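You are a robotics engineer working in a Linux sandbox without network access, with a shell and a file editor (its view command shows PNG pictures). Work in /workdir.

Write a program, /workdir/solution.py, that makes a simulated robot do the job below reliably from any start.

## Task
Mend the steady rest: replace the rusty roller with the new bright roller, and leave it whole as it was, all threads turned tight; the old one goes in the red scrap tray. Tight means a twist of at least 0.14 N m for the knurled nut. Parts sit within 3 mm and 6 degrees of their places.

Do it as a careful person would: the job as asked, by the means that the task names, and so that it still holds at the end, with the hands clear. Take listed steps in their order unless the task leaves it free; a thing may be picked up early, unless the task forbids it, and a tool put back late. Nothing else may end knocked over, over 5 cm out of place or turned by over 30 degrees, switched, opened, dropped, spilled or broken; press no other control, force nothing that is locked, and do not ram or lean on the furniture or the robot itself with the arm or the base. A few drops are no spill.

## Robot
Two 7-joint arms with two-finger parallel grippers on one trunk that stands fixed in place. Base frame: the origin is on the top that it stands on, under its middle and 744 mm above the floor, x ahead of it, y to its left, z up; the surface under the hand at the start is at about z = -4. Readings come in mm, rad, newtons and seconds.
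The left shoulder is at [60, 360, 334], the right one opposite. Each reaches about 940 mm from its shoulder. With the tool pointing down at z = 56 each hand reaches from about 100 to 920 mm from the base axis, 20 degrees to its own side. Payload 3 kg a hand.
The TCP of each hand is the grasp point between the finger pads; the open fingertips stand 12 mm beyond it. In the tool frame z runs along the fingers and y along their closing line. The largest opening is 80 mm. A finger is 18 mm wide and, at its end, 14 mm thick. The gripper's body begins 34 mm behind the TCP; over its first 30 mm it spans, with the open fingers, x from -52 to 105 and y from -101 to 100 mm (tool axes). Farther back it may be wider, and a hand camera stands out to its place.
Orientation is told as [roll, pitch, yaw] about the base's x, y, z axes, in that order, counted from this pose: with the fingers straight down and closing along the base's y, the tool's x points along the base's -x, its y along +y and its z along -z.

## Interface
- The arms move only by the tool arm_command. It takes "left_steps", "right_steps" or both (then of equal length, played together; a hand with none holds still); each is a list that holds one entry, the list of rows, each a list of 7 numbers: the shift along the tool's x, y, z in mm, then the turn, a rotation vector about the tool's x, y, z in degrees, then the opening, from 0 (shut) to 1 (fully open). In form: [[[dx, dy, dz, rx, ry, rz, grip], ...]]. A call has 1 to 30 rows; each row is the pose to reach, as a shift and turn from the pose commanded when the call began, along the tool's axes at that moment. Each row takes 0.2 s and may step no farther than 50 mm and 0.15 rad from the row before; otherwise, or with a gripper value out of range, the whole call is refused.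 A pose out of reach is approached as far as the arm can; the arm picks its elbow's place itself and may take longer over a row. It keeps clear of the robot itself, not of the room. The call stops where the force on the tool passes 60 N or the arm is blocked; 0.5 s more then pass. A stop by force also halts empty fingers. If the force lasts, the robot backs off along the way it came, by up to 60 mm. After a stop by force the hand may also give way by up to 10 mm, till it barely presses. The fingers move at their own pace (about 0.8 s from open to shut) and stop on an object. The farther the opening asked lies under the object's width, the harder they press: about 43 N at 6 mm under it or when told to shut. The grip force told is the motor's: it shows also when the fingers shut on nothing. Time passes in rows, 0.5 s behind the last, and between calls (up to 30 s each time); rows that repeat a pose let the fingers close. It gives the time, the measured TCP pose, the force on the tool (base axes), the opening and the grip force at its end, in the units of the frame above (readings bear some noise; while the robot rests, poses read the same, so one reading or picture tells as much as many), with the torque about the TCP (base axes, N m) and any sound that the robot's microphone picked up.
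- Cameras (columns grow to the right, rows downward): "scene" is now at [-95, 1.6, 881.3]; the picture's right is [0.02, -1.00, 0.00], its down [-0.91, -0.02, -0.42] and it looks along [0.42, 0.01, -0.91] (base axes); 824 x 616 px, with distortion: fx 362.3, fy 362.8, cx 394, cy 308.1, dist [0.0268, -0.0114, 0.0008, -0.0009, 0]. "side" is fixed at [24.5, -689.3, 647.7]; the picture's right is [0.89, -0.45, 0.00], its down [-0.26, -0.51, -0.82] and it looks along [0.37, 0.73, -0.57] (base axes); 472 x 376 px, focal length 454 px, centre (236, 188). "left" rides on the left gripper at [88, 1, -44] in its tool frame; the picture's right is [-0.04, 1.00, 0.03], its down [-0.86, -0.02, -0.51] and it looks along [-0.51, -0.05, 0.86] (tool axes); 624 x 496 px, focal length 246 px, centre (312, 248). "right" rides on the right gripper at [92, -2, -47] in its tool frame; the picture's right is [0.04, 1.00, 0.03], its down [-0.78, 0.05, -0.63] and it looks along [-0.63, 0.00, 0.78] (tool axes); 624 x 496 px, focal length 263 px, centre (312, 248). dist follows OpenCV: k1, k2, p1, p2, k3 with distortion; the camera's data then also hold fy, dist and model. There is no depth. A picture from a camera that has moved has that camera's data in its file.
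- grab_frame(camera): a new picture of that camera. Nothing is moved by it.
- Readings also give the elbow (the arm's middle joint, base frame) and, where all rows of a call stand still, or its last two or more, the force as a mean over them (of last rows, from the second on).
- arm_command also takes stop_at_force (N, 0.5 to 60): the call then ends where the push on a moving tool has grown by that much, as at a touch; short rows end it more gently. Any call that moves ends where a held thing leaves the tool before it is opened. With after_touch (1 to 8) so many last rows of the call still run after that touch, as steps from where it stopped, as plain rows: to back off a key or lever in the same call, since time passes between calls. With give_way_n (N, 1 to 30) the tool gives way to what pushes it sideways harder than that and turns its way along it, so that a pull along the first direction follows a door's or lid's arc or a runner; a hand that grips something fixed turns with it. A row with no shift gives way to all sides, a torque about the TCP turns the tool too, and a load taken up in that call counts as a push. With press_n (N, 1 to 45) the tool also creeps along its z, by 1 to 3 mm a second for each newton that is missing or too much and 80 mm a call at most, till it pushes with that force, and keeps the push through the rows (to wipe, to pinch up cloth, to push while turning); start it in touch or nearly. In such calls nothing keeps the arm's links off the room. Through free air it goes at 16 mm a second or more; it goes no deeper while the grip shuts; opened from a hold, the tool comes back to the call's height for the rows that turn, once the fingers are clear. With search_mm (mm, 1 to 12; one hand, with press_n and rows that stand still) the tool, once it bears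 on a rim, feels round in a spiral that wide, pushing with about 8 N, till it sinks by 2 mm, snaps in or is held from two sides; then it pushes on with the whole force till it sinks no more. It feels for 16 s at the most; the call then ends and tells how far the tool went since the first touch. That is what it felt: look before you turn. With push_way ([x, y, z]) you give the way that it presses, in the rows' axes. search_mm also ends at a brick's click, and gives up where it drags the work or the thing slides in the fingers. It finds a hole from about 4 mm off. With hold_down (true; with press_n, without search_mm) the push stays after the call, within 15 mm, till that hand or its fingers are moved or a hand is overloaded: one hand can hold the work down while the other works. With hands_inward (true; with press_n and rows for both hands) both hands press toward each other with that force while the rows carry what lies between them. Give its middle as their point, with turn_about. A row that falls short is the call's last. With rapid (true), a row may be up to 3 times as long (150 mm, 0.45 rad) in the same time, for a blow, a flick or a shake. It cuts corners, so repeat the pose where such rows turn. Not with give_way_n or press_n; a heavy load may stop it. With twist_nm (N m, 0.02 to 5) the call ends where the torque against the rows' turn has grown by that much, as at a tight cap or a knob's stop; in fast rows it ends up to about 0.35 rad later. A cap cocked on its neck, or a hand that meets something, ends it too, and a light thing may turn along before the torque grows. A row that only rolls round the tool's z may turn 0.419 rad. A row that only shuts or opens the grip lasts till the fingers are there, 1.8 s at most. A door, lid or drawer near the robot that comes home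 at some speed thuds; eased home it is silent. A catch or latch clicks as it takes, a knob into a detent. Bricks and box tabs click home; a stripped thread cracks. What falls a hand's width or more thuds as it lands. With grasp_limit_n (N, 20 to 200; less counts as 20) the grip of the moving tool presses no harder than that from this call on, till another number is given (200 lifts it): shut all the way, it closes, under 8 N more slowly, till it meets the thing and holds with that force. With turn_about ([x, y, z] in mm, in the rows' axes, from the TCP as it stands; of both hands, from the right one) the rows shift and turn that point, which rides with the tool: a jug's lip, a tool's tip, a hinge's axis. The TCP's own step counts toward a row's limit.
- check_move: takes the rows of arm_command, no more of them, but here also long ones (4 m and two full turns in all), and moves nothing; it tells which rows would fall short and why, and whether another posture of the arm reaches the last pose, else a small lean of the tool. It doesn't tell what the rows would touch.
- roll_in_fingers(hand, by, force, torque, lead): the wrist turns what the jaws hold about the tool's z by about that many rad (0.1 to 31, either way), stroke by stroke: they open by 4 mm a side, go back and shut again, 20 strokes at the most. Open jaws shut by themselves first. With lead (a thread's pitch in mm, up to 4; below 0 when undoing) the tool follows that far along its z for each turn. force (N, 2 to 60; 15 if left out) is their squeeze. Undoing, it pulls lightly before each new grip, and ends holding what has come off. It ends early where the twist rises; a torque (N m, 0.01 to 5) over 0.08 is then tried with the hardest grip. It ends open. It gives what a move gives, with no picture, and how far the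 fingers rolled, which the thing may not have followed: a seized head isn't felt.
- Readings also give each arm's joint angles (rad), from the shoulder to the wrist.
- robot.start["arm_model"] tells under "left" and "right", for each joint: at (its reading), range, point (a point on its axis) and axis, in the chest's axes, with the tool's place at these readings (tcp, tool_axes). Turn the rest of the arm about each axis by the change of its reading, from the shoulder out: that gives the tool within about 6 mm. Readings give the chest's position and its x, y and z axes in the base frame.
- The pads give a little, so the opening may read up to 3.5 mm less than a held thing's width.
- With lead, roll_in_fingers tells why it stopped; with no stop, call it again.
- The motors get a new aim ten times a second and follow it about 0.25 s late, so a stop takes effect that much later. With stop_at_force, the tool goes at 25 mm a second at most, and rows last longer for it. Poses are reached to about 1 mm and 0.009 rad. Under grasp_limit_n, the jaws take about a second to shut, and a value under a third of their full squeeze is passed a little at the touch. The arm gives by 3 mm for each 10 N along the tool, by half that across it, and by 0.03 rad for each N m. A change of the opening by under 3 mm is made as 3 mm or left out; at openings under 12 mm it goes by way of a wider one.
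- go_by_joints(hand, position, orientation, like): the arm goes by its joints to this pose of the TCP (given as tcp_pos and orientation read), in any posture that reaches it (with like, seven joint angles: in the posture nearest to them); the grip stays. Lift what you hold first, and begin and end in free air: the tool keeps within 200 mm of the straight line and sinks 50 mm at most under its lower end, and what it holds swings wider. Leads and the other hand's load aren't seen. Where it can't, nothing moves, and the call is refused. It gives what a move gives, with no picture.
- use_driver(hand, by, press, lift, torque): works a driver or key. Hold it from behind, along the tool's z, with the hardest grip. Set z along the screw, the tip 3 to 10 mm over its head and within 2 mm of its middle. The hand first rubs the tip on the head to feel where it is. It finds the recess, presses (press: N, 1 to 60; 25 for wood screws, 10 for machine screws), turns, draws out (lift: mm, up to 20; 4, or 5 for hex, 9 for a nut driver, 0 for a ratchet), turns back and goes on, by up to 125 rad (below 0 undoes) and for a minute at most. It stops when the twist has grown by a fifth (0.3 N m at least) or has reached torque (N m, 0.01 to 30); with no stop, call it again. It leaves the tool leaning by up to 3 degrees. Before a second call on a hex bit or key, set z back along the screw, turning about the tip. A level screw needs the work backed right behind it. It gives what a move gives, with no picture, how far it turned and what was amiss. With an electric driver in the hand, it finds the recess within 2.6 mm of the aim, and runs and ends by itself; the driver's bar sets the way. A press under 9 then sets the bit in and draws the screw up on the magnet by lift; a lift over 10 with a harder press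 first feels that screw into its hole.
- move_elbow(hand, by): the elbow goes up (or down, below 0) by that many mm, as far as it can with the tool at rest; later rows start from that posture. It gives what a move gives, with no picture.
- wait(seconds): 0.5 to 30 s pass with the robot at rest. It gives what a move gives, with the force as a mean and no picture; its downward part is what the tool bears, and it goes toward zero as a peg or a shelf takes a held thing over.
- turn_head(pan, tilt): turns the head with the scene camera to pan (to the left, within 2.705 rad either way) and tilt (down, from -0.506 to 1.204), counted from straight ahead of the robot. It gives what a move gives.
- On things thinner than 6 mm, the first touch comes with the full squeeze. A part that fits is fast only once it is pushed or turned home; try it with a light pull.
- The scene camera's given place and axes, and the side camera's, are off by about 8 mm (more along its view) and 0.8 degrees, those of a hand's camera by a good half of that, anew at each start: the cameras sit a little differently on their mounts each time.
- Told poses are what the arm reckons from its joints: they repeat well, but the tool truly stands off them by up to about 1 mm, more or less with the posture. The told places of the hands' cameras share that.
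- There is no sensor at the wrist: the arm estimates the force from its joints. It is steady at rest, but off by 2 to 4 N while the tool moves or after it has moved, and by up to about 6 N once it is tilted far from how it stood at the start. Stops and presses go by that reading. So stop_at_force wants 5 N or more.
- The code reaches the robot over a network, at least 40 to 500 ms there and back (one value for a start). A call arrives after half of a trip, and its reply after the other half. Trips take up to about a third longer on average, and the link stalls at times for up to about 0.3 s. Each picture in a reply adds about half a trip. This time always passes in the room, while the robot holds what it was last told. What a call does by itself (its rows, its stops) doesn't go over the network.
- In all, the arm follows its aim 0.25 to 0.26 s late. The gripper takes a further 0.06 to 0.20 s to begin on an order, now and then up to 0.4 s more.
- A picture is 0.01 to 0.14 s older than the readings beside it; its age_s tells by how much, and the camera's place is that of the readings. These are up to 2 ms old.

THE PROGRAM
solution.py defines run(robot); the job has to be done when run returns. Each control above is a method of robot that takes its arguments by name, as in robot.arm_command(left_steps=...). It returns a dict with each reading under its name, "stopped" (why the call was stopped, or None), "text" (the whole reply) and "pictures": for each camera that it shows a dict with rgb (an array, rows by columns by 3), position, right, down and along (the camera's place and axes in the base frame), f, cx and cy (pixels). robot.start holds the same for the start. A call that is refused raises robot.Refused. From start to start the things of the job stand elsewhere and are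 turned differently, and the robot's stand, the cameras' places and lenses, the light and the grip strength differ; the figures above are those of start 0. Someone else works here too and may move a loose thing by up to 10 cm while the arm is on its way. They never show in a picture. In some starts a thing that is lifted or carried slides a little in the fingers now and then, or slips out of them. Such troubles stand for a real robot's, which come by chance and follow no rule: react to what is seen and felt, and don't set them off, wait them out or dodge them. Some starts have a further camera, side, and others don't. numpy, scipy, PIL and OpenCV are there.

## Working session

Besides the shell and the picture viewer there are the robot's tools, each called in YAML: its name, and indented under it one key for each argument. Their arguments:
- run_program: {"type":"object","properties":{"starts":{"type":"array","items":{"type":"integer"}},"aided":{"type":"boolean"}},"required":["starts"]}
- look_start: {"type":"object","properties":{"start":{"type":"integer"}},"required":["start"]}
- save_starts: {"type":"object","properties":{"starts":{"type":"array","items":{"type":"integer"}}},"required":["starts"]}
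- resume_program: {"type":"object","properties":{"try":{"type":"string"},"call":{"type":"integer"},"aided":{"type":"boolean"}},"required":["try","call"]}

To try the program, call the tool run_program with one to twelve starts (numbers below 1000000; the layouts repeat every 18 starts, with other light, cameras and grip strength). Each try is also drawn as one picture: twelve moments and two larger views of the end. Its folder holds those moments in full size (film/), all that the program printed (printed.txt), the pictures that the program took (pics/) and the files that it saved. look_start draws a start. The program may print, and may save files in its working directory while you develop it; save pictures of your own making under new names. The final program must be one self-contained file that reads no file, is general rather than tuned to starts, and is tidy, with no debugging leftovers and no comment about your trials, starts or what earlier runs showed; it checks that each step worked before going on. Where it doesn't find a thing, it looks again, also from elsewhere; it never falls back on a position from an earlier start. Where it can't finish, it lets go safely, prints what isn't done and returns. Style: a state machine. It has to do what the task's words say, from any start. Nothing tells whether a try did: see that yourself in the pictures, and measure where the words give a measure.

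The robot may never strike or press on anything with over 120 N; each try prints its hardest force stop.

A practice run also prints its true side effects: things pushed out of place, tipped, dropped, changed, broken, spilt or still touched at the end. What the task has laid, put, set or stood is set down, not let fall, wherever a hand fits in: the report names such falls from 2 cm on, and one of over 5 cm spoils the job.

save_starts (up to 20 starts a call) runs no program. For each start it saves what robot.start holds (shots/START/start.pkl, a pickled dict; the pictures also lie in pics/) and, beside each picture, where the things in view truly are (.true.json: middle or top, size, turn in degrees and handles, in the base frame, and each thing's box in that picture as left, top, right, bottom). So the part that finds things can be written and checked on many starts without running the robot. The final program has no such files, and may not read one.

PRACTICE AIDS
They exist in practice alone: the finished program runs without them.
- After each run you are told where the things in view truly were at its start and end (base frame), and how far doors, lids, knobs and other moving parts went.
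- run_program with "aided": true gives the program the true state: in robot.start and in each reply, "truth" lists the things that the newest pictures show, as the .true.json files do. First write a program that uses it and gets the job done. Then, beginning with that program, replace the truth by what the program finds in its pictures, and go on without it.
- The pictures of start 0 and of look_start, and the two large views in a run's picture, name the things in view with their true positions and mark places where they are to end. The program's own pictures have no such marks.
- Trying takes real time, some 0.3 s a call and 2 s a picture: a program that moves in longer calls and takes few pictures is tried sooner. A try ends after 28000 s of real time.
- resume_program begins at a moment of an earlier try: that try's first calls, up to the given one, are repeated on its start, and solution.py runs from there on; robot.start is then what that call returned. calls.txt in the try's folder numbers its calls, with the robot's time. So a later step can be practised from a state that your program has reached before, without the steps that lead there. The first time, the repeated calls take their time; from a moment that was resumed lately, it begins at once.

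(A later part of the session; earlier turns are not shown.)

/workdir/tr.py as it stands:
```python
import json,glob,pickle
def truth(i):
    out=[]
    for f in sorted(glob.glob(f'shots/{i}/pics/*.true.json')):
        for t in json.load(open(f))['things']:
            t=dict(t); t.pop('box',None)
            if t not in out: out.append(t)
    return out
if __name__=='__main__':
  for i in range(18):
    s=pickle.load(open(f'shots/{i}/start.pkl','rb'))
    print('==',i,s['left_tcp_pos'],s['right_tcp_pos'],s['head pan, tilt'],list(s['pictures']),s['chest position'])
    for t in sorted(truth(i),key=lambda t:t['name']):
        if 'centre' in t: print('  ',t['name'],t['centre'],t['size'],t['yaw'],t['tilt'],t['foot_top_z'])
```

View /workdir/my/m0.png

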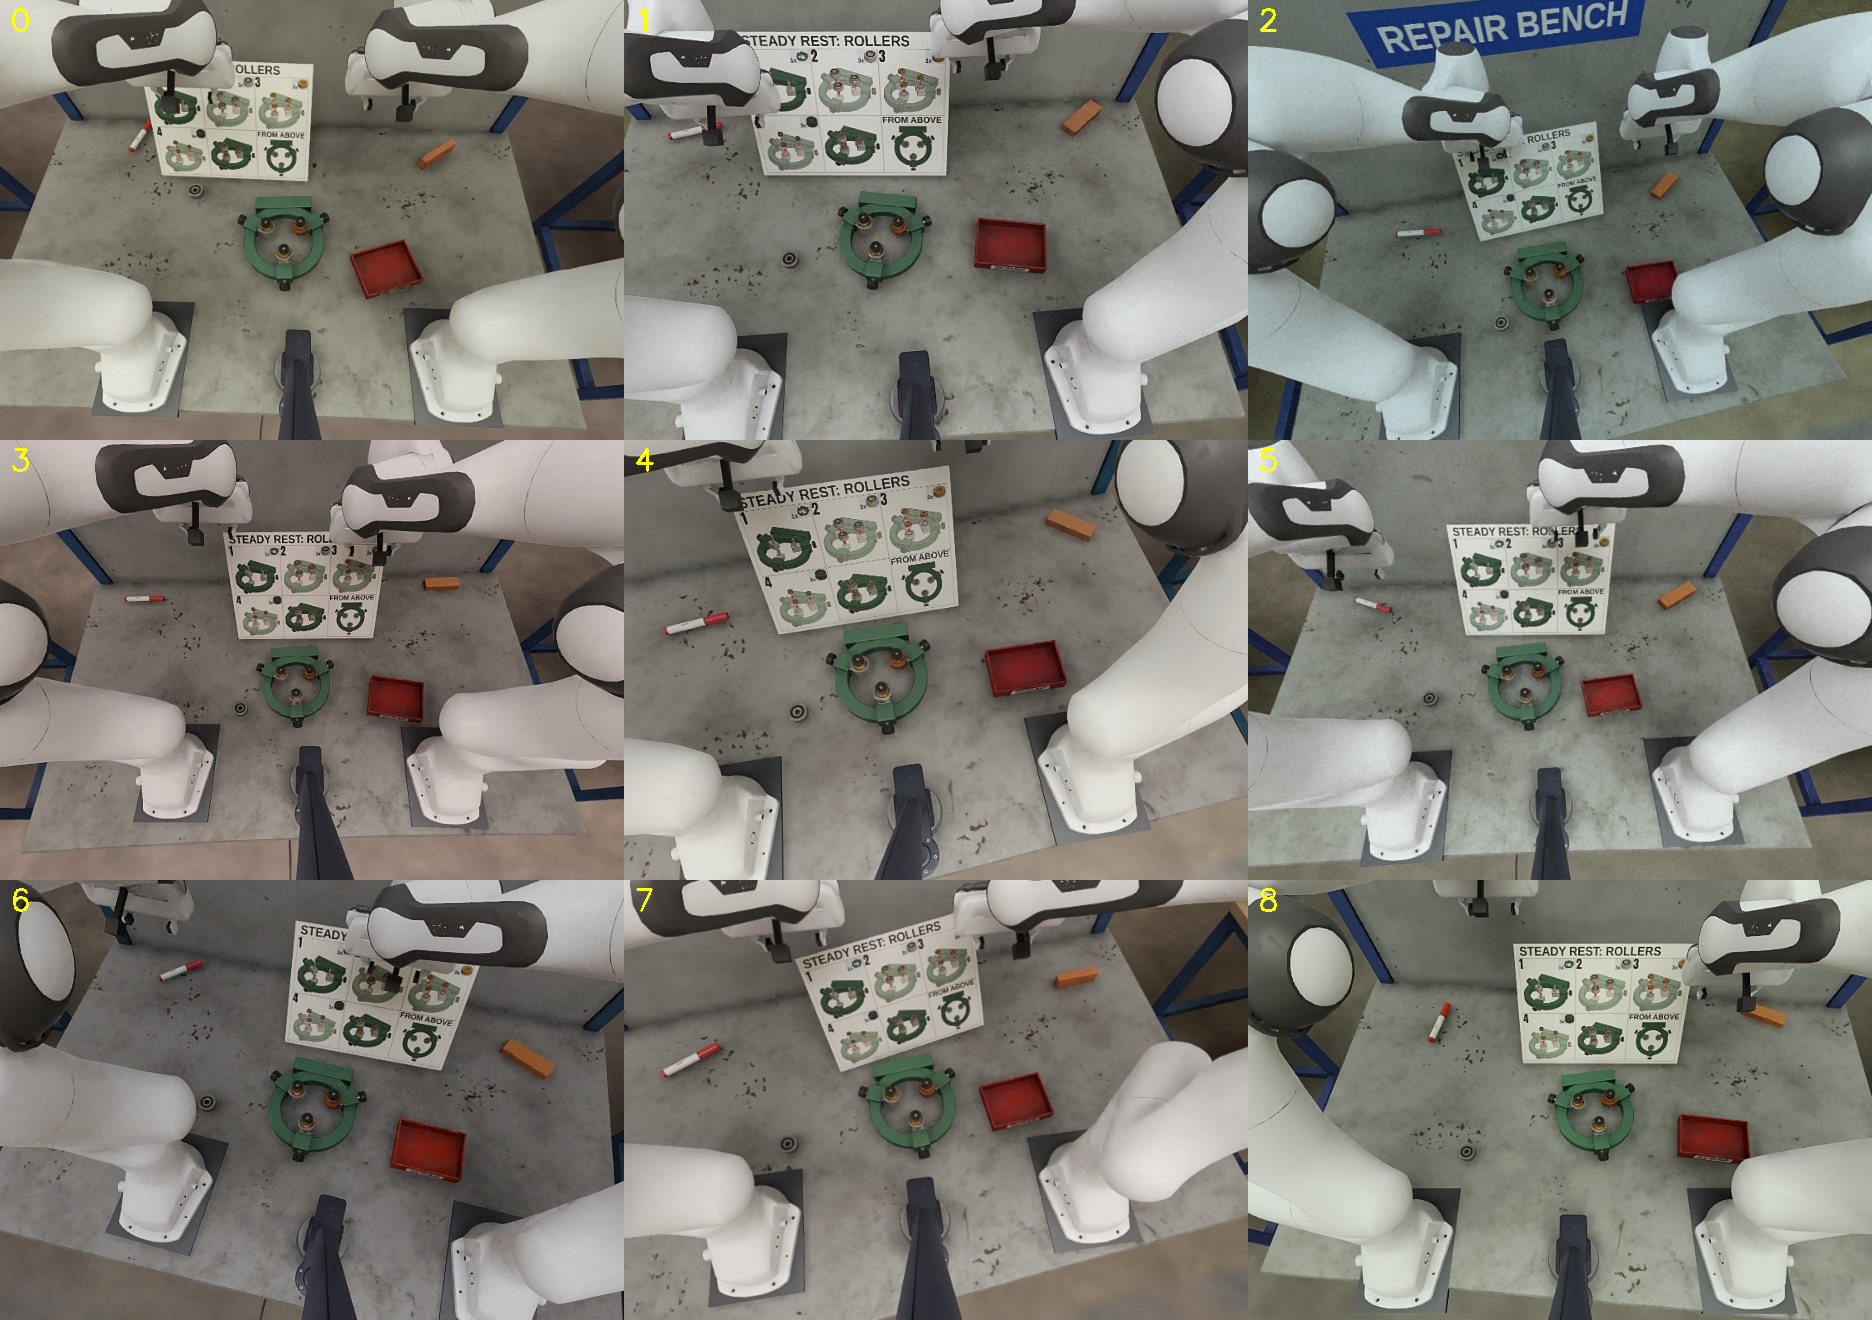

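View /workdir/my/m1.png

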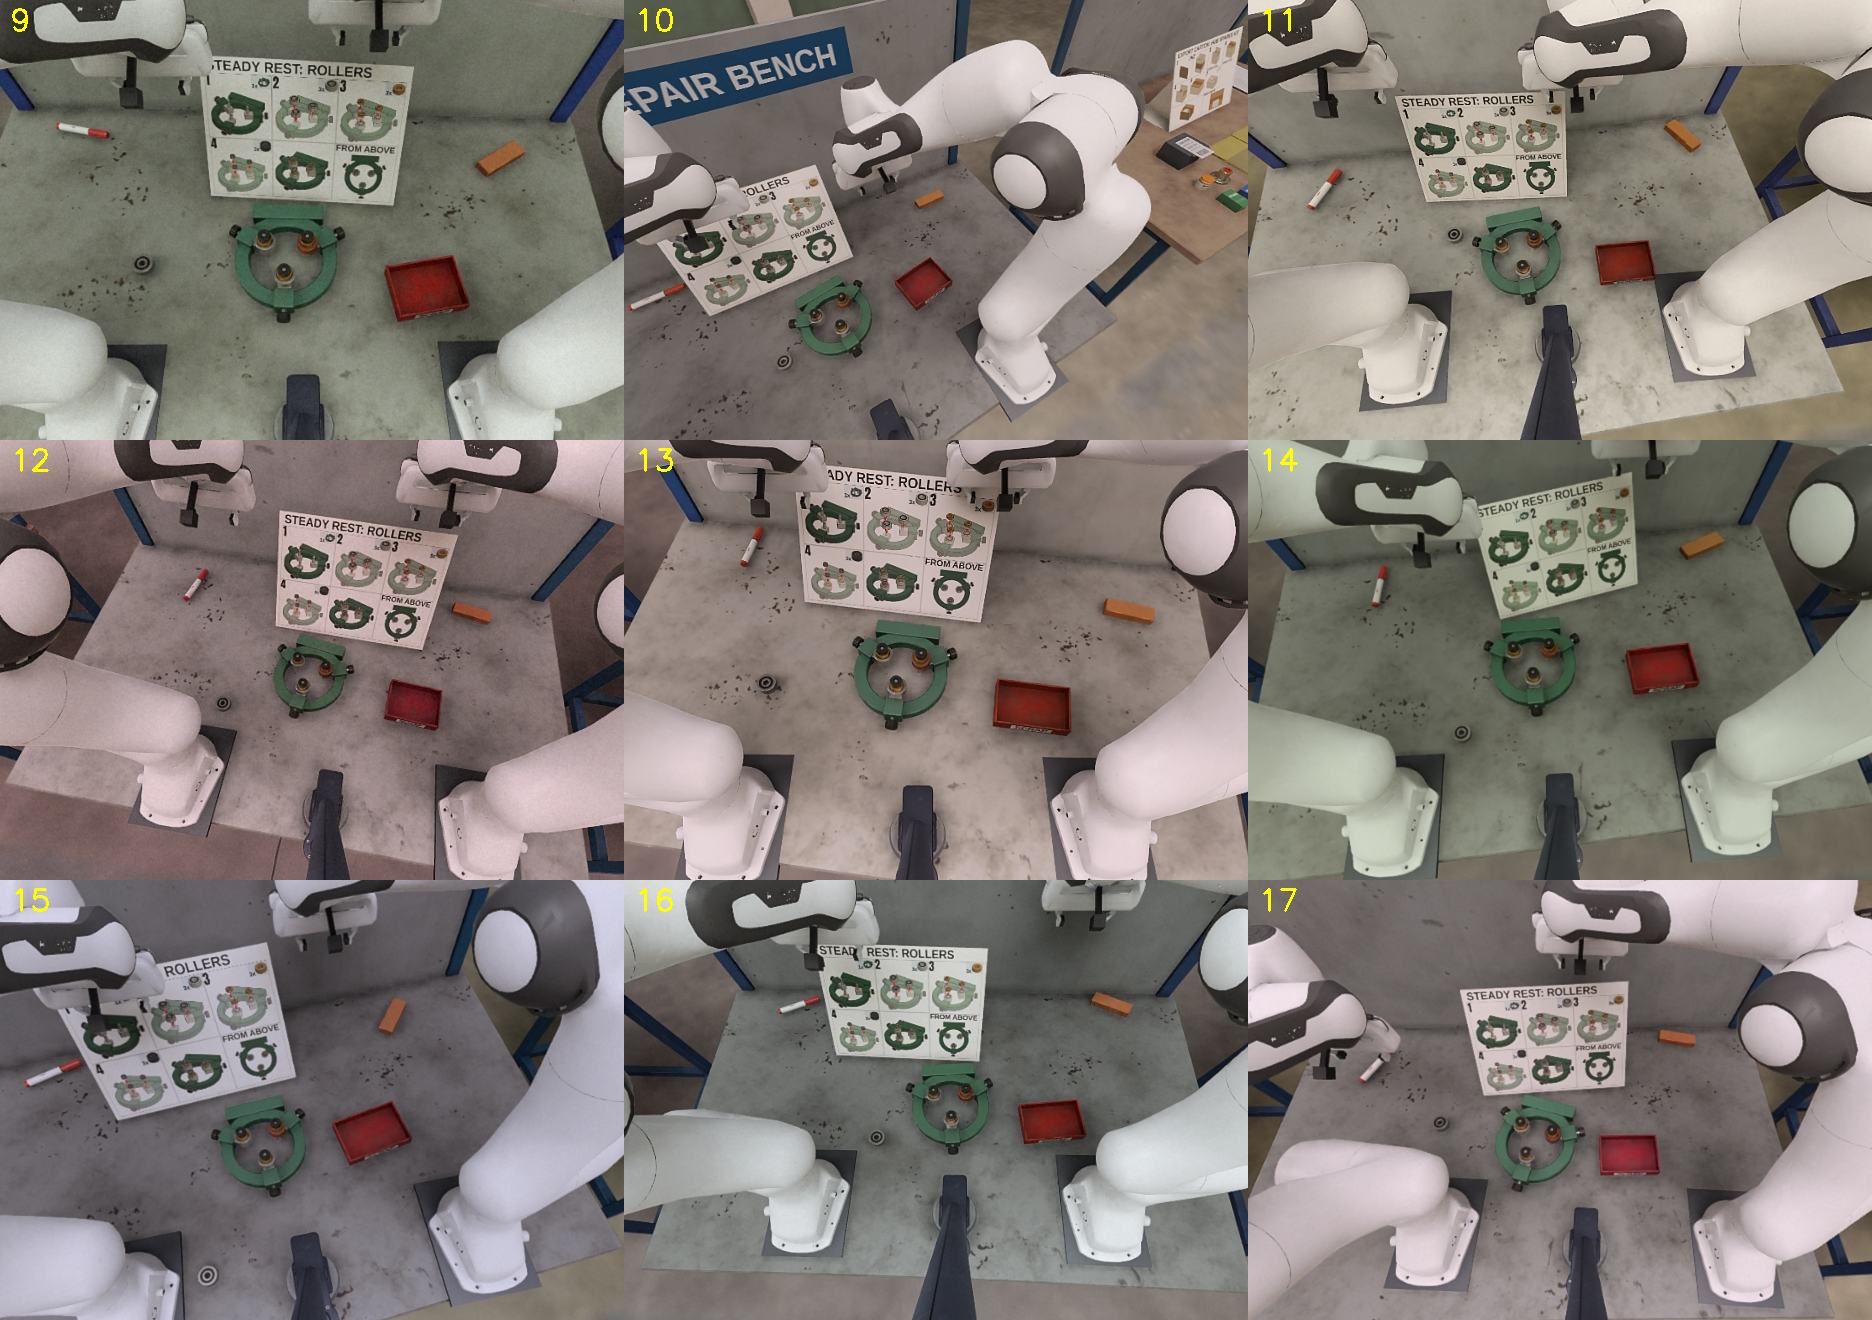

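save_starts:
  starts: [18,19,20,21,22,23,24,25,26,27,28,29,30,31,32,33,34,35,36,51]

```text
shots/18: start.pkl, pics/000_scene.true.json, pics/000_right.true.json, pics/000_left.true.json, pics/000_side.true.json
shots/19: start.pkl, pics/000_scene.true.json, pics/000_right.true.json, pics/000_left.true.json, pics/000_side.true.json
shots/20: start.pkl, pics/000_scene.true.json, pics/000_right.true.json, pics/000_left.true.json, pics/000_side.true.json
shots/21: start.pkl, pics/000_scene.true.json, pics/000_right.true.json, pics/000_left.true.json, pics/000_side.true.json
shots/22: start.pkl, pics/000_scene.true.json, pics/000_right.true.json, pics/000_left.true.json, pics/000_side.true.json
shots/23: start.pkl, pics/000_scene.true.json, pics/000_right.true.json, pics/000_left.true.json, pics/000_side.true.json
shots/24: start.pkl, pics/000_scene.true.json, pics/000_right.true.json, pics/000_left.true.json, pics/000_side.true.json
shots/25: start.pkl, pics/000_scene.true.json, pics/000_right.true.json, pics/000_left.true.json, pics/000_side.true.json
shots/26: start.pkl, pics/000_scene.true.json, pics/000_right.true.json, pics/000_left.true.json, pics/000_side.true.json
shots/27: start.pkl, pics/000_scene.true.json, pics/000_right.true.json, pics/000_left.true.json, pics/000_side.true.json
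shots/28: start.pkl, pics/000_scene.true.json, pics/000_right.true.json, pics/000_left.true.json, pics/000_side.true.json
shots/29: start.pkl, pics/000_scene.true.json, pics/000_right.true.json, pics/000_left.true.json, pics/000_side.true.json
shots/30: start.pkl, pics/000_scene.true.json, pics/000_right.true.json, pics/000_left.true.json, pics/000_side.true.json
shots/31: start.pkl, pics/000_scene.true.json, pics/000_right.true.json, pics/000_left.true.json, pics/000_side.true.json
shots/32: start.pkl, pics/000_scene.true.json, pics/000_right.true.json, pics/000_left.true.json, pics/000_side.true.json
shots/33: start.pkl, pics/000_scene.true.json, pics/000_right.true.json, pics/000_left.true.json, pics/000_side.true.json
shots/34: start.pkl, pics/000_scene.true.json, pics/000_right.true.json, pics/000_left.true.json, pics/000_side.true.json
shots/35: start.pkl, pics/000_scene.true.json, pics/000_right.true.json, pics/000_left.true.json, pics/000_side.true.json
shots/36: start.pkl, pics/000_scene.true.json, pics/000_right.true.json, pics/000_left.true.json, pics/000_side.true.json
shots/51: start.pkl, pics/000_scene.true.json, pics/000_right.true.json, pics/000_left.true.json, pics/000_side.true.json
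```

save_starts:
  starts: [1000,1001,1002,1003,1004,1005,1006,1007,1008,1009,1010,1011,1012,1013,1014,1015,1016,1017,1018,1019]

```text
shots/1000: start.pkl, pics/000_scene.true.json, pics/000_right.true.json, pics/000_left.true.json, pics/000_side.true.json
shots/1001: start.pkl, pics/000_scene.true.json, pics/000_right.true.json, pics/000_left.true.json, pics/000_side.true.json
shots/1002: start.pkl, pics/000_scene.true.json, pics/000_right.true.json, pics/000_left.true.json, pics/000_side.true.json
shots/1003: start.pkl, pics/000_scene.true.json, pics/000_right.true.json, pics/000_left.true.json, pics/000_side.true.json
shots/1004: start.pkl, pics/000_scene.true.json, pics/000_right.true.json, pics/000_left.true.json, pics/000_side.true.json
shots/1005: start.pkl, pics/000_scene.true.json, pics/000_right.true.json, pics/000_left.true.json, pics/000_side.true.json
shots/1006: start.pkl, pics/000_scene.true.json, pics/000_right.true.json, pics/000_left.true.json, pics/000_side.true.json
shots/1007: start.pkl, pics/000_scene.true.json, pics/000_right.true.json, pics/000_left.true.json, pics/000_side.true.json
shots/1008: start.pkl, pics/000_scene.true.json, pics/000_right.true.json, pics/000_left.true.json, pics/000_side.true.json
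shots/1009: start.pkl, pics/000_scene.true.json, pics/000_right.true.json, pics/000_left.true.json, pics/000_side.true.json
shots/1010: start.pkl, pics/000_scene.true.json, pics/000_right.true.json, pics/000_left.true.json, pics/000_side.true.json
shots/1011: start.pkl, pics/000_scene.true.json, pics/000_right.true.json, pics/000_left.true.json, pics/000_side.true.json
shots/1012: start.pkl, pics/000_scene.true.json, pics/000_right.true.json, pics/000_left.true.json, pics/000_side.true.json
shots/1013: start.pkl, pics/000_scene.true.json, pics/000_right.true.json, pics/000_left.true.json, pics/000_side.true.json
shots/1014: start.pkl, pics/000_scene.true.json, pics/000_right.true.json, pics/000_left.true.json, pics/000_side.true.json
shots/1015: start.pkl, pics/000_scene.true.json, pics/000_right.true.json, pics/000_left.true.json, pics/000_side.true.json
shots/1016: start.pkl, pics/000_scene.true.json, pics/000_right.true.json, pics/000_left.true.json, pics/000_side.true.json
shots/1017: start.pkl, pics/000_scene.true.json, pics/000_right.true.json, pics/000_left.true.json, pics/000_side.true.json
shots/1018: start.pkl, pics/000_scene.true.json, pics/000_right.true.json, pics/000_left.true.json, pics/000_side.true.json
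shots/1019: start.pkl, pics/000_scene.true.json, pics/000_right.true.json, pics/000_left.true.json, pics/000_side.true.json
```

```bash
cd /workdir && cat > tab.py <<'E'
import os,pickle,numpy as np
from tr import truth
ids=sorted(map(int,os.listdir('shots')),key=lambda i:(i%18,i))
for i in ids:
    T=[t for t in truth(i) if 'centre' in t]
    g=lambda n:[t for t in T if t['name']==n]
    s=pickle.load(open(f'shots/{i}/start.pkl','rb'))
    def f(l,y=True): 
        return '%4d,%4d,%3d y%4d'%(*l[0]['centre'],l[0]['yaw']) if l else ' '*19
    new=[t for t in g('bright roller') if t['centre'][2]<22]
    st=g('steady rest'); ru=g('rusty roller')
    nuts=np.array([t['centre'] for t in g('knurled nut')])
    d=np.array(ru[0]['centre'])-nuts.mean(0)
    print('%2d %5d'%(i%18,i),'rest',f(st),'sz',st[0]['size'][0] if st else '     ','| rusty',f(ru),'%4d'%np.degrees(np.arctan2(d[1],d[0])),'| new',f(new),new[0]['tilt'] if new else '','| tray',f(g('red scrap tray')),'| leaf',f(g('leaflet')),len(s['pictures']),set(t['name'] for t in T)-{'bright roller','steady rest','rusty roller','red scrap tray','leaflet','knurled nut','thrust collar','marker pen','oilstone'} or '')
E
python3 tab.py
```

```text
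 0     0 rest  325,  43, 36 y -87 sz 252.0 | rusty  356,   1, 43 y -87  -56 | new  481, 302,  6 y-124 0 | tray  257,-222, 11 y -71 | leaf  632, 194,131 y -91 4 
 0    18 rest  325,  43, 36 y -87 sz 252.0 | rusty  356,   1, 43 y -87  -56 | new  481, 302,  6 y-124 0 | tray                     | leaf  632, 194,131 y -91 4 
 0    36 rest  325,  43, 36 y -87 sz 252.0 | rusty  356,   1, 43 y -87  -56 | new  481, 302,  6 y-124 0 | tray                     | leaf  632, 194,131 y -91 4 
 0  1008 rest  325,  43, 36 y -87 sz 252.0 | rusty  356,   1, 43 y -87  -56 | new  481, 302,  6 y-124 0 | tray  257,-222, 11 y -71 | leaf  632, 194,131 y -91 4 
 1     1 rest  352,  56, 32 y-101 sz 223.0 | rusty  369,  13, 38 y-101  -71 | new  323, 262,  6 y  26 0 | tray  315,-237, 11 y-101 | leaf  648, 104,141 y -95 4 
 1    19 rest  352,  56, 32 y-101 sz 223.0 | rusty  369,  13, 38 y-101  -71 | new  323, 262,  6 y  26 0 | tray  315,-237, 11 y-101 | leaf  648, 104,141 y -95 4 
 1  1009 rest  352,  56, 32 y-101 sz 223.0 | rusty  369,  13, 38 y-101  -71 | new  323, 262,  6 y  26 0 | tray  315,-237, 11 y-101 | leaf  648, 104,141 y -95 4 
 2     2 rest  254,   1, 32 y -88 sz 250.0 | rusty  284, -42, 39 y -88  -58 | new  164, 143,  3 y  95 0 | tray  218,-314,  9 y -90 | leaf  563,   1,126 y -84 4 
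 2    20 rest  254,   1, 32 y -88 sz 250.0 | rusty  284, -42, 39 y -88  -58 | new  164, 143,  3 y  95 0 | tray                     | leaf  563,   1,126 y -84 4 
 2  1010 rest  254,   1, 32 y -88 sz 250.0 | rusty  284, -42, 39 y -88  -58 | new  164, 143,  3 y  95 0 | tray  218,-314,  9 y -90 | leaf  563,   1,126 y -84 4 
 3     3 rest  276,  43, 33 y -86 sz 239.0 | rusty  306,   3, 39 y -86  -56 | new  204, 204,  5 y 119 0 | tray  240,-250, 11 y -99 | leaf  548,  17,132 y -89 4 
 3    21 rest  276,  43, 33 y -86 sz 239.0 | rusty  306,   3, 39 y -86  -56 | new  204, 204,  5 y 119 0 | tray                     | leaf  548,  17,132 y -89 4 
 3  1011 rest  276,  43, 33 y -86 sz 239.0 | rusty  306,   3, 39 y -86  -56 | new  204, 204,  5 y 119 0 | tray  240,-250, 11 y -99 | leaf  548,  17,132 y -89 4 
 4     4 rest  294,  33, 31 y -90 sz 239.0 | rusty  322,  -9, 37 y -90  -59 | new  246, 221,  3 y-173 0 | tray                     | leaf  555,  47,130 y -89 4 
 4    22 rest  294,  33, 31 y -90 sz 239.0 | rusty  322,  -9, 37 y -90  -59 | new  246, 221,  3 y-173 0 | tray  268,-287,  9 y -90 | leaf  555,  47,130 y -89 4 
 4  1012 rest  294,  33, 31 y -90 sz 239.0 | rusty  322,  -9, 37 y -90  -59 | new  246, 221,  3 y-173 0 | tray  268,-287,  9 y -90 | leaf  555,  47,130 y -89 4 
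 5     5 rest  330,  58, 34 y -86 sz 251.0 | rusty  361,  17, 41 y -86  -56 | new  307, 334,  5 y -64 0 | tray  287,-189, 10 y -85 | leaf  616,  17,136 y -93 4 
 5    23 rest  330,  58, 34 y -86 sz 251.0 | rusty  361,  17, 41 y -86  -56 | new  307, 334,  5 y -64 0 | tray                     | leaf  616,  17,136 y -93 4 
 5  1013 rest                     sz       | rusty  361,  17, 41 y -86  -56 | new  307, 334,  5 y -64 0 | tray                     | leaf  616,  17,136 y -93 4 
 6     6 rest  282,  95, 33 y -90 sz 240.0 | rusty  309,  53, 39 y -90  -59 | new  239, 341,  4 y -62 0 | tray  254,-186, 11 y -90 | leaf  561,  15,122 y -87 4 
 6    24 rest  282,  95, 33 y -90 sz 240.0 | rusty  309,  53, 39 y -90  -59 | new  239, 341,  4 y -62 0 | tray  254,-186, 11 y -90 | leaf  561,  15,122 y -87 4 
 6  1014 rest  282,  95, 33 y -90 sz 240.0 | rusty  309,  53, 39 y -90  -59 | new  239, 341,  4 y -62 0 | tray  254,-186, 11 y -90 | leaf  561,  15,122 y -87 4 
 7     7 rest  267,  -6, 34 y -85 sz 240.0 | rusty  298, -45, 40 y -85  -54 | new  217, 288,  5 y -72 0 | tray  247,-251, 11 y -83 | leaf  522,  -9,119 y -77 4 
 7    25 rest  267,  -6, 34 y -85 sz 240.0 | rusty  298, -45, 40 y -85  -54 | new  217, 288,  5 y -72 0 | tray                     | leaf  522, -10,119 y -77 4 
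 7  1015 rest                     sz       | rusty  298, -45, 40 y -85  -54 | new  217, 288,  5 y -72 0 | tray                     | leaf  522,  -9,119 y -77 4 
 8     8 rest  340, -54, 35 y -82 sz 224.0 | rusty  371, -89, 41 y -82  -51 | new  242, 254,  9 y-112 0 | tray  275,-334, 16 y -97 | leaf  596, -71,130 y -90 4 
 8    26 rest  340, -53, 35 y -82 sz 224.0 | rusty  371, -88, 41 y -82  -51 | new  242, 254,  9 y-112 0 | tray  275,-334, 16 y -97 | leaf  596, -71,130 y -90 4 
 8  1016 rest  340, -53, 35 y -82 sz 224.0 | rusty  371, -88, 41 y -82  -51 | new  242, 254,  9 y-112 0 | tray  275,-334, 16 y -97 | leaf  596, -71,130 y -90 4 
 9     9 rest  327,  34, 35 y -92 sz 245.0 | rusty  353,  -9, 42 y -92  -61 | new  325, 327,  6 y  56 0 | tray                     | leaf  577,  -5,125 y -94 4 
 9    27 rest  327,  34, 35 y -92 sz 245.0 | rusty  353,  -9, 42 y -92  -61 | new  325, 327,  6 y  56 0 | tray  266,-247, 13 y -80 | leaf  577,  -5,125 y -94 4 
 9  1017 rest  327,  34, 35 y -92 sz 245.0 | rusty  353,  -9, 42 y -92  -61 | new  325, 327,  6 y  56 0 | tray                     | leaf  577,  -5,125 y -94 4 
10    10 rest  356,  20, 36 y -83 sz 238.0 | rusty  388, -17, 43 y -83  -52 | new  316, 185,  8 y -31 0 | tray  336,-257, 15 y -81 | leaf  656, 116,139 y -92 4 
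10    28 rest  356,  20, 36 y -83 sz 238.0 | rusty  388, -17, 43 y -83  -52 | new  316, 185,  8 y -31 0 | tray  336,-257, 15 y -81 | leaf  656, 116,139 y -92 4 
10  1000 rest  356,  20, 36 y -83 sz 238.0 | rusty  388, -17, 43 y -83  -52 | new  316, 185,  8 y -31 0 | tray  336,-257, 15 y -81 | leaf  656, 115,139 y -92 4 
10  1018 rest  356,  20, 36 y -83 sz 238.0 | rusty  388, -17, 43 y -83  -52 | new  316, 185,  8 y -31 0 | tray                     | leaf  656, 115,139 y -92 4 
11    11 rest  232,  79, 35 y -82 sz 243.0 | rusty  265,  41, 41 y -82  -51 | new  310, 258,  6 y  99 0 | tray  193,-190, 11 y -89 | leaf  509, 140,123 y -92 4 
11    29 rest  232,  79, 35 y -82 sz 243.0 | rusty  265,  41, 41 y -82  -51 | new  310, 258,  6 y  99 0 | tray                     | leaf  509, 140,123 y -92 4 
11  1001 rest  232,  79, 35 y -82 sz 243.0 | rusty  265,  41, 41 y -82  -51 | new  310, 258,  6 y  99 0 | tray                     | leaf  509, 140,123 y -92 4 
11  1019 rest  232,  79, 35 y -82 sz 243.0 | rusty  265,  41, 41 y -82  -51 | new  310, 258,  6 y  99 0 | tray                     | leaf  509, 140,123 y -92 4 
12    12 rest                     sz       | rusty  359,  57, 34 y -99  -69 | new  225, 316,  0 y-162 0 | tray                     | leaf  602,   8,133 y -91 4 
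12    30 rest  340, 101, 27 y -99 sz 233.0 | rusty  359,  57, 34 y -99  -69 | new  225, 316,  0 y-162 0 | tray  309,-194,  6 y -94 | leaf  602,   8,133 y -91 4 
12  1002 rest  340, 101, 27 y -99 sz 233.0 | rusty  359,  57, 34 y -99  -69 | new  225, 316,  0 y-162 0 | tray  309,-194,  6 y -94 | leaf  602,   8,133 y -91 4 
13    13 rest  343,  43, 38 y -97 sz 246.0 | rusty  365,  -3, 45 y -97  -67 | new  318, 342,  9 y-114 0 | tray  267,-247, 15 y -97 | leaf  621,  58,138 y -97 4 
13    31 rest  343,  43, 38 y -97 sz 246.0 | rusty  365,  -3, 45 y -97  -67 | new  318, 342,  9 y-114 0 | tray                     | leaf  621,  58,138 y -97 4 
13  1003 rest  343,  43, 38 y -97 sz 246.0 | rusty  365,  -3, 45 y -97  -67 | new  318, 342,  9 y-114 0 | tray                     | leaf  621,  58,138 y -97 4 
14    14 rest  365,  50, 29 y -88 sz 244.0 | rusty  394,   9, 36 y -88  -58 | new  203, 221,  0 y-148 0 | tray  340,-264,  7 y -86 | leaf  651, -32,114 y -76 4 
14    32 rest  365,  50, 29 y -88 sz 244.0 | rusty  394,   9, 36 y -88  -58 | new  203, 221,  0 y-148 0 | tray  340,-264,  7 y -86 | leaf  651, -32,114 y -76 4 
14  1004 rest  365,  50, 29 y -88 sz 244.0 | rusty  394,   9, 36 y -88  -58 | new  203, 221,  0 y-148 0 | tray  340,-264,  7 y -86 | leaf  651, -32,114 y -76 4 
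15    15 rest  314,  58, 26 y -85 sz 229.0 | rusty  343,  20, 33 y -85  -55 | new   53, 208, -1 y -84 0 | tray  301,-198,  4 y -80 | leaf  583, 184,132 y -85 4 
15    33 rest  314,  58, 26 y -85 sz 229.0 | rusty  343,  20, 33 y -85  -55 | new   53, 208, -1 y -84 0 | tray  301,-198,  4 y -80 | leaf  583, 184,132 y -85 4 
15    51 rest  314,  58, 26 y -85 sz 229.0 | rusty  343,  20, 33 y -85  -55 | new   53, 208, -1 y -84 0 | tray  301,-198,  4 y -80 | leaf  583, 184,132 y -85 4 
15  1005 rest  314,  58, 26 y -85 sz 229.0 | rusty  343,  20, 33 y -85  -55 | new   53, 208, -1 y -84 0 | tray  301,-198,  4 y -80 | leaf  583, 184,132 y -85 4 
16    16 rest  280,  16, 33 y -85 sz 245.0 | rusty  312, -24, 40 y -85  -55 | new  191, 210,  5 y 174 0 | tray                     | leaf  541, 145,129 y -92 4 
16    34 rest                     sz       | rusty  312, -24, 40 y -85  -55 | new  191, 210,  5 y 174 0 | tray  246,-253, 10 y -83 | leaf  541, 145,129 y -92 4 
16  1006 rest  280,  16, 33 y -85 sz 245.0 | rusty  312, -24, 40 y -85  -55 | new  191, 210,  5 y 174 0 | tray  246,-253, 10 y -83 | leaf  541, 145,129 y -92 4 
17    17 rest  258, 147, 36 y-104 sz 252.0 | rusty  275,  97, 43 y-104  -74 | new  310, 418,  7 y 131 0 | tray                     | leaf  532, 120,130 y -83 4 
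17    35 rest  258, 147, 36 y-104 sz 252.0 | rusty  275,  97, 43 y-104  -74 | new  310, 418,  7 y 131 0 | tray  239,-108, 12 y -87 | leaf  532, 120,130 y -83 4 
17  1007 rest  258, 147, 36 y-104 sz 252.0 | rusty  275,  97, 43 y-104  -74 | new  310, 418,  7 y 131 0 | tray                     | leaf  532, 120,130 y -83 4 
```

```bash
cd /workdir && cat > lib0.py <<'E'
import pickle, numpy as np
from scipy.spatial.transform import Rotation as Rot
R0=np.diag([-1.,1,-1])
def rot_of(o): return Rot.from_euler('xyz',o).as_matrix()@R0
def down(yaw,pitch=0): return Rot.from_euler('xyz',[0,pitch,yaw],degrees=True).as_matrix()@R0
class Bot:
    def __init__(s,robot):
        s.r=robot; s.last=robot.start; s.grip={h:min(1,s.last[h+'_opening']/80) if s.last[h+'_gripper_force']<3 else 0 for h in('left','right')}; s.n=0; s.log=[]
    def call(s,name,show=None,**kw):
        out=getattr(s.r,name)(**kw)
        if 'left_tcp_pos' in out: s.last=out
        if show: s.show(show,name)
        return out
    def show(s,h,tag=''):
        o=s.last
        extra=[l for l in o['text'].split('\n') if not l.startswith(('left_','right_','chest','head','time_s'))]
        print(tag,'t',o['time_s'],o[h+'_tcp_pos'],o[h+'_orientation'],'F',o[h+'_force'],'T',o[h+'_wrist_torque'],'op',o[h+'_opening'],o[h+'_gripper_force'],o['stopped'],extra)
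    def pose(s,h): return np.array(s.last[h+'_tcp_pos'],float),rot_of(s.last[h+'_orientation'])
    def go(s,h,p,R=None,g=None,step=40,show=True,**kw):
        p0,Rc=s.pose(h)
        if R is None: R=Rc
        if g is not None: s.grip[h]=g
        d=Rc.T@(np.array(p,float)-p0); rv=Rot.from_matrix(Rc.T@R).as_rotvec()
        n=int(max(1,np.ceil(np.linalg.norm(d)/step),np.ceil(np.linalg.norm(rv)/0.14)))
        rows=[[*map(float,d*k/n),*map(float,np.degrees(rv)*k/n),s.grip[h]] for k in range(1,n+1)]
        return s.call('arm_command',show=h if show else None,**{h+'_steps':[rows]},**kw)
    def rows(s,h,rows,**kw):
        s.grip[h]=rows[-1][6]
        return s.call('arm_command',show=h,**{h+'_steps':[[list(map(float,r)) for r in rows]]},**kw)
    def jaw(s,h,g,**kw): return s.rows(h,[[0,0,0,0,0,0,g]],**kw)
    def pic(s,c,tag=''):
        o=s.r.grab_frame(camera=c)
        p=o['pictures'][c]
        s.log.append(dict(tag=tag,cam=c,pic=p,st={k:v for k,v in s.last.items() if k not in('pictures',)},truth=o.get('truth')))
        pickle.dump(s.log,open('log.pkl','wb'))
        return o
def things(o,name): return [t for t in o['truth'] if t['name']==name and 'centre' in t]
E
cat > e1.py <<'E'
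def run(robot):
    b=Bot(robot)
    print(type(robot.start['truth']), str(robot.start['truth'])[:600])
    ru=things(robot.start,'rusty roller')[0]; c=np.array(ru['centre'])
    nut=min(things(robot.start,'knurled nut'),key=lambda t:np.hypot(*(np.array(t['centre'])-c)[:2]))
    top=nut['foot_top_z'][1]
    h='right'
    o=b.go(h,[c[0],c[1]-60,300],down(0))
    print(o.keys(),list(o.get('pictures',{})))
    for yaw,dz in[(0,120),(0,60),(0,25),(60,25),(120,25),(-45,25)]:
        b.go(h,[c[0],c[1],top+dz],down(yaw))
        o=b.pic(h)
        print(b.last[h+'_joint angles'])
    print(o.keys(),o['text'])
    b.pic('scene'); b.pic('side')
    b.go(h,[c[0],c[1],top+25],down(30),g=0.55)
    b.go(h,[c[0],c[1],top+0],step=8,stop_at_force=8)
    b.pic(h)
    b.jaw(h,0,grasp_limit_n=20)
    b.pic(h)
    b.call('wait',show=h,seconds=0.5)
    b.call('roll_in_fingers',show=h,hand=h,by=-6.28,force=30,lead=-1.25)
    o=b.pic(h); print(things(o,'knurled nut'))
    b.pic('side')
E
cat lib0.py e1.py > solution.py
```

```text
(no output)
```

run_program:
  starts: [0]
  aided: true

```text
start 0: the program ran to its end; ended at 47 s after 24 calls; force stops 0; side effects: the hand isn't clear of sr nut1; picture: runs/004_start0/film.png
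truly, at the start (base frame, mm): bright roller middle [277.0, 40.0, 43.0], turned -87.0 degrees; thrust collar middle [277.0, 40.0, 58.0], turned -87.0 degrees; bright roller middle [481.0, 302.0, 6.0], turned -124.0 degrees; thrust collar middle [356.0, 1.0, 58.0], turned -87.0 degrees; bright roller middle [351.0, 88.0, 43.0], turned -87.0 degrees; thrust collar middle [351.0, 88.0, 58.0], turned -87.0 degrees; knurled nut middle [277.0, 40.0, 70.0], turned -87.0 degrees; knurled nut middle [356.0, 1.0, 71.0], turned -140.0 degrees; knurled nut middle [351.0, 88.0, 70.0], turned -87.0 degrees; rusty roller middle [356.0, 1.0, 43.0], turned -87.0 degrees; red scrap tray top [257.0, -222.0, 0.0], turned -71.0 degrees; leaflet middle [632.0, 194.0, 131.0], turned -91.0 degrees; oilstone middle [624.0, -400.0, 17.0], turned -53.0 degrees; red scrap tray middle [257.0, -222.0, 11.0], turned -71.0 degrees; steady rest middle [325.0, 43.0, 36.0], turned -87.0 degrees
truly, at the end (base frame, mm): bright roller middle [277.0, 40.0, 43.0], turned -87.0 degrees; thrust collar middle [277.0, 40.0, 58.0], turned -87.0 degrees; bright roller middle [481.0, 302.0, 6.0], turned -124.0 degrees; thrust collar middle [356.0, 1.0, 58.0], turned -87.0 degrees; bright roller middle [351.0, 88.0, 43.0], turned -87.0 degrees; thrust collar middle [351.0, 88.0, 58.0], turned -87.0 degrees; knurled nut middle [277.0, 40.0, 70.0], turned -87.0 degrees; knurled nut middle [356.0, 1.0, 73.0], turned -139.0 degrees; knurled nut middle [351.0, 88.0, 70.0], turned -87.0 degrees; rusty roller middle [356.0, 1.0, 43.0], turned -87.0 degrees; red scrap tray top [257.0, -222.0, 0.0], turned -71.0 degrees; steady rest middle [325.0, 43.0, 36.0], turned -87.0 degrees; red scrap tray middle [257.0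, -222.0, 11.0], turned -71.0 degrees; leaflet middle [632.0, 194.0, 131.0], turned -91.0 degrees
6.0, 0.7, 137.4] [0.002, 0.005, -0.002] F [-1.4, -0.6, 1.6] T [-0.03, -0.36, 0.24] op 79.9 0.0 None ["right joints allow a turn about the tool's z of: [1.047, -5.236]"]
[0.429, 0.127, 0.44, 2.512, -0.099, 0.518, 0.955]
arm_command t 5.0 [356.2, 0.7, 103.7] [0.001, -0.003, 0.009] F [0.6, -1.8, 0.9] T [0.04, -0.25, 0.12] op 79.9 0.0 None ["right joints allow a turn about the tool's z of: [1.222, -5.236]"]
[0.457, 0.225, 0.396, 2.51, -0.213, 0.428, 1.03]
arm_command t 7.3 [356.2, 0.9, 102.5] [-0.005, -0.002, 1.047] F [0.1, 0.5, 0.8] T [-0.21, -0.13, 0.05] op 79.9 0.1 None ["right joints allow a turn about the tool's z of: [2.269, -4.189]"]
[0.29, 0.25, 0.55, 2.503, -0.319, 0.442, 0.068]
arm_command t 9.7 [356.2, 1.7, 103.1] [-0.002, 0.002, 2.091] F [0.1, 2.6, 0.9] T [-0.38, -0.21, 0.08] op 79.9 0.0 None ["right joints allow a turn about the tool's z of: [3.316, -3.142]"]
[0.101, 0.29, 0.724, 2.491, -0.438, 0.468, -0.892]
arm_command t 14.6 [355.8, 0.7, 102.8] [-0.002, 0.005, -0.787] F [0.3, 0.3, 0.3] T [-0.13, -0.13, 0.11] op 79.9 0.1 None ["right joints allow a turn about the tool's z of: [0.349, -6.109]"]
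[0.611, 0.215, 0.253, 2.51, -0.119, 0.428, 1.754]
dict_keys(['stopped', 'text', 'taken', 'truth', 'pictures']) taken
arm_command t 17.6 [355.7, 1.2, 103.2] [-0.002, 0.003, 0.522] F [0.3, 0.6, 0.3] T [-0.13, -0.15, 0.03] op 43.9 0.0 None ["right joints allow a turn about the tool's z of: [1.745, -4.712]"]
arm_command t 19.2 [356.2, 1.0, 78.0] [-0.002, 0.003, 0.52] F [0.0, -0.3, 0.5] T [-0.06, -0.28, 0.19] op 43.9 0.1 None ["right joints allow a turn about the tool's z of: [2.443, -4.712]"]
arm_command t 21.4 [356.0, 1.3, 78.1] [-0.002, 0.003, 0.522] F [-0.1, 5.0, 2.0] T [-0.34, -0.29, 0.11] op 25.2 17.0 None ["right joints allow a turn about the tool's z of: [2.443, -4.712]"]
wait t 22.6 [356.0, 1.3, 78.1] [-0.002, 0.002, 0.522] F [-0.2, 5.1, 2.0] T [-0.34, -0.3, 0.11] op 25.2 17.2 None []
roll_in_fingers t 47.1 [355.6, 1.1, 79.6] [0.002, 0.002, -2.618] F [-2.0, -0.5, 0.8] T [-0.04, -0.38, 0.18] op 38.9 0.1 None ['fingers rolled: -6.283', 'strokes: 3']
[{'name': 'knurled nut', 'centre': [277.0, 40.0, 70.0], 'size': [26.0, 26.0, 14.0], 'yaw': -87.0, 'tilt': 0, 'foot_top_z': [63.0, 77.0]}, {'name': 'knurled nut', 'centre': [356.0, 1.0, 73.0], 'size': [26.0, 26.0, 14.0], 'yaw': -139.0, 'tilt': 0, 'foot_top_z': [66.0, 80.0]}, {'name': 'knurled nut', 'centre': [351.0, 88.0, 70.0], 'size': [26.0, 26.0, 14.0], 'yaw': -87.0, 'tilt': 0, 'foot_top_z': [63.0, 77.0]}]
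```

```bash
cd /workdir && ls runs runs/004_start0 runs/004_start0/pics && head -c 2000 runs/004_start0/printed.txt; cat runs/004_start0/calls.txt | cut -c1-150| head -30
cat > mont.py <<'E'
import sys,glob,cv2,numpy as np
def mont(ims,out,cols=3,size=(624,496),labels=None):
    L=[]
    for i,im in enumerate(ims):
        if isinstance(im,str): lab=im.split('/')[-1]; im=cv2.imread(im)
        else: lab=str(i); im=im[...,::-1].copy()
        if labels: lab=str(labels[i])
        im=cv2.resize(im,size,interpolation=cv2.INTER_AREA if im.shape[1]>size[0] else cv2.INTER_CUBIC)
        cv2.putText(im,lab,(4,16),0,0.5,(0,255,255),1,cv2.LINE_AA); L.append(im)
    while len(L)%cols: L.append(np.zeros_like(L[0]))
    cv2.imwrite(out,np.vstack([np.hstack(L[i:i+cols]) for i in range(0,len(L),cols)]))
if __name__=='__main__':
    w=int(sys.argv[2]); mont(sys.argv[3:],'my/m.png',int(sys.argv[1]),(w,int(w*496/624)))
E
```

```text
runs:
004_start0

runs/004_start0:
calls.txt
film
film.png
log.pkl
pics
printed.txt
solution.py

runs/004_start0/pics:
000_left.json
000_left.png
000_right.json
000_right.png
000_scene.json
000_scene.png
000_side.json
000_side.png
003_right.json
003_right.png
005_right.json
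005_right.png
007_right.json
007_right.png
010_right.json
010_right.png
012_right.json
012_right.png
015_right.json
015_right.png
016_scene.json
016_scene.png
017_side.json
017_side.png
020_right.json
020_right.png
023_right.json
023_right.png
027_right.json
027_right.png
028_side.json
028_side.png
<class 'list'> [{'name': 'bright roller', 'centre': [277.0, 40.0, 43.0], 'size': [43.0, 43.0, 19.0], 'yaw': -87.0, 'tilt': 0, 'foot_top_z': [33.0, 52.0]}, {'name': 'thrust collar', 'centre': [277.0, 40.0, 58.0], 'size': [30.0, 30.0, 11.0], 'yaw': -87.0, 'tilt': 0, 'foot_top_z': [52.0, 63.0]}, {'name': 'bright roller', 'centre': [481.0, 302.0, 6.0], 'size': [43.0, 43.0, 19.0], 'yaw': -124.0, 'tilt': 0, 'foot_top_z': [-4.0, 16.0]}, {'name': 'thrust collar', 'centre': [356.0, 1.0, 58.0], 'size': [30.0, 30.0, 11.0], 'yaw': -87.0, 'tilt': 0, 'foot_top_z': [52.0, 63.0]}, {'name': 'bright roller', 'centre': [351.0,
arm_command t 1.6 [355.7, -58.8, 299.9] [-0.002, -0.004, 0.0] F [1.0, -0.4, 0.8] T [0.0, -0.07, 0.09] op 79.9 0.1 None ["right joints allow a turn about the tool's z of: [1.92, -4.538]"]
dict_keys(['stopped', 'text', 'time_s', 'left_tcp_pos', 'left_orientation', 'left_force', 'left_wrist_torque', 'left_opening', 'left_gripper_force', 'left_joint angles', 'left_elbow', 'right_tcp_pos', 'right_orientation', 'right_force', 'right_wrist_torque', 'right_opening', 'right_gripper_force', 'right_joint angles', 'right_elbow', "right joints allow a turn about the tool's z of", 'chest position', 'chest axes', 'head pan, tilt', 'truth', 'pictures']) []
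arm_command t 2.8 [355.9, 1.4, 198.5] [0.0, 0.005, -0.002] F [-1.5, -2.0, -1.3] T [0.16, -0.45, 0.1] op 79.9 0.1 None ["right joints allow a turn about the tool's z of: [1.222, -4.363]"]
[0.428, -0.031, 0.457, 2.487, 0.028, 0.686, 0.864]
arm_command t 3.9 [356.0, 0.7, 137.4] [0.002, 0.005, -0.002] F [-1.4, -0.6, 1.6] T [-0.03, -0.36, 0.24] op 79.9 0.0 None ["right joints allow a turn about the tool's z of: [1.047, -5.236]"]
[0.429, 0.127, 0.44, 2.512, -0.099, 0.518, 0.955]
arm_command t 5.0 [356.2, 0.7, 103.7] [0.001, -0.003, 0.009] F [0.6, -1.8, 0.9] T [0.04, -0.25, 0.12] op 79.9 0.0 None ["right joints allow a turn about the tool's z of: [1.222, -5.236]"]
[0.457, 0.225, 0.396, 2.51, -0.213, 0.428, 1.03]
arm_command t 7.3 [31 1.6 s arm_command
2 2.8 s arm_command
3 2.9 s grab_frame
4 3.9 s arm_command
5 4.1 s grab_frame
6 5.0 s arm_command
7 5.0 s grab_frame
8 7.3 s arm_command
9 7.4 s grab_frame
10 9.7 s arm_command
11 9.7 s grab_frame
12 14.6 s arm_command
13 14.7 s grab_frame
14 14.8 s grab_frame
15 15.0 s grab_frame
16 17.6 s arm_command
17 19.2 s arm_command
18 19.3 s grab_frame
19 21.4 s arm_command
20 21.5 s grab_frame
21 22.6 s wait
22 47.1 s roll_in_fingers
23 47.2 s grab_frame
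24 47.4 s grab_frame
```

```bash
cd /workdir && python3 mont.py 3 624 runs/004_start0/pics/0{03,05,07,10,12,15,20,23,27}_right.png
```

```text
(no output)
```

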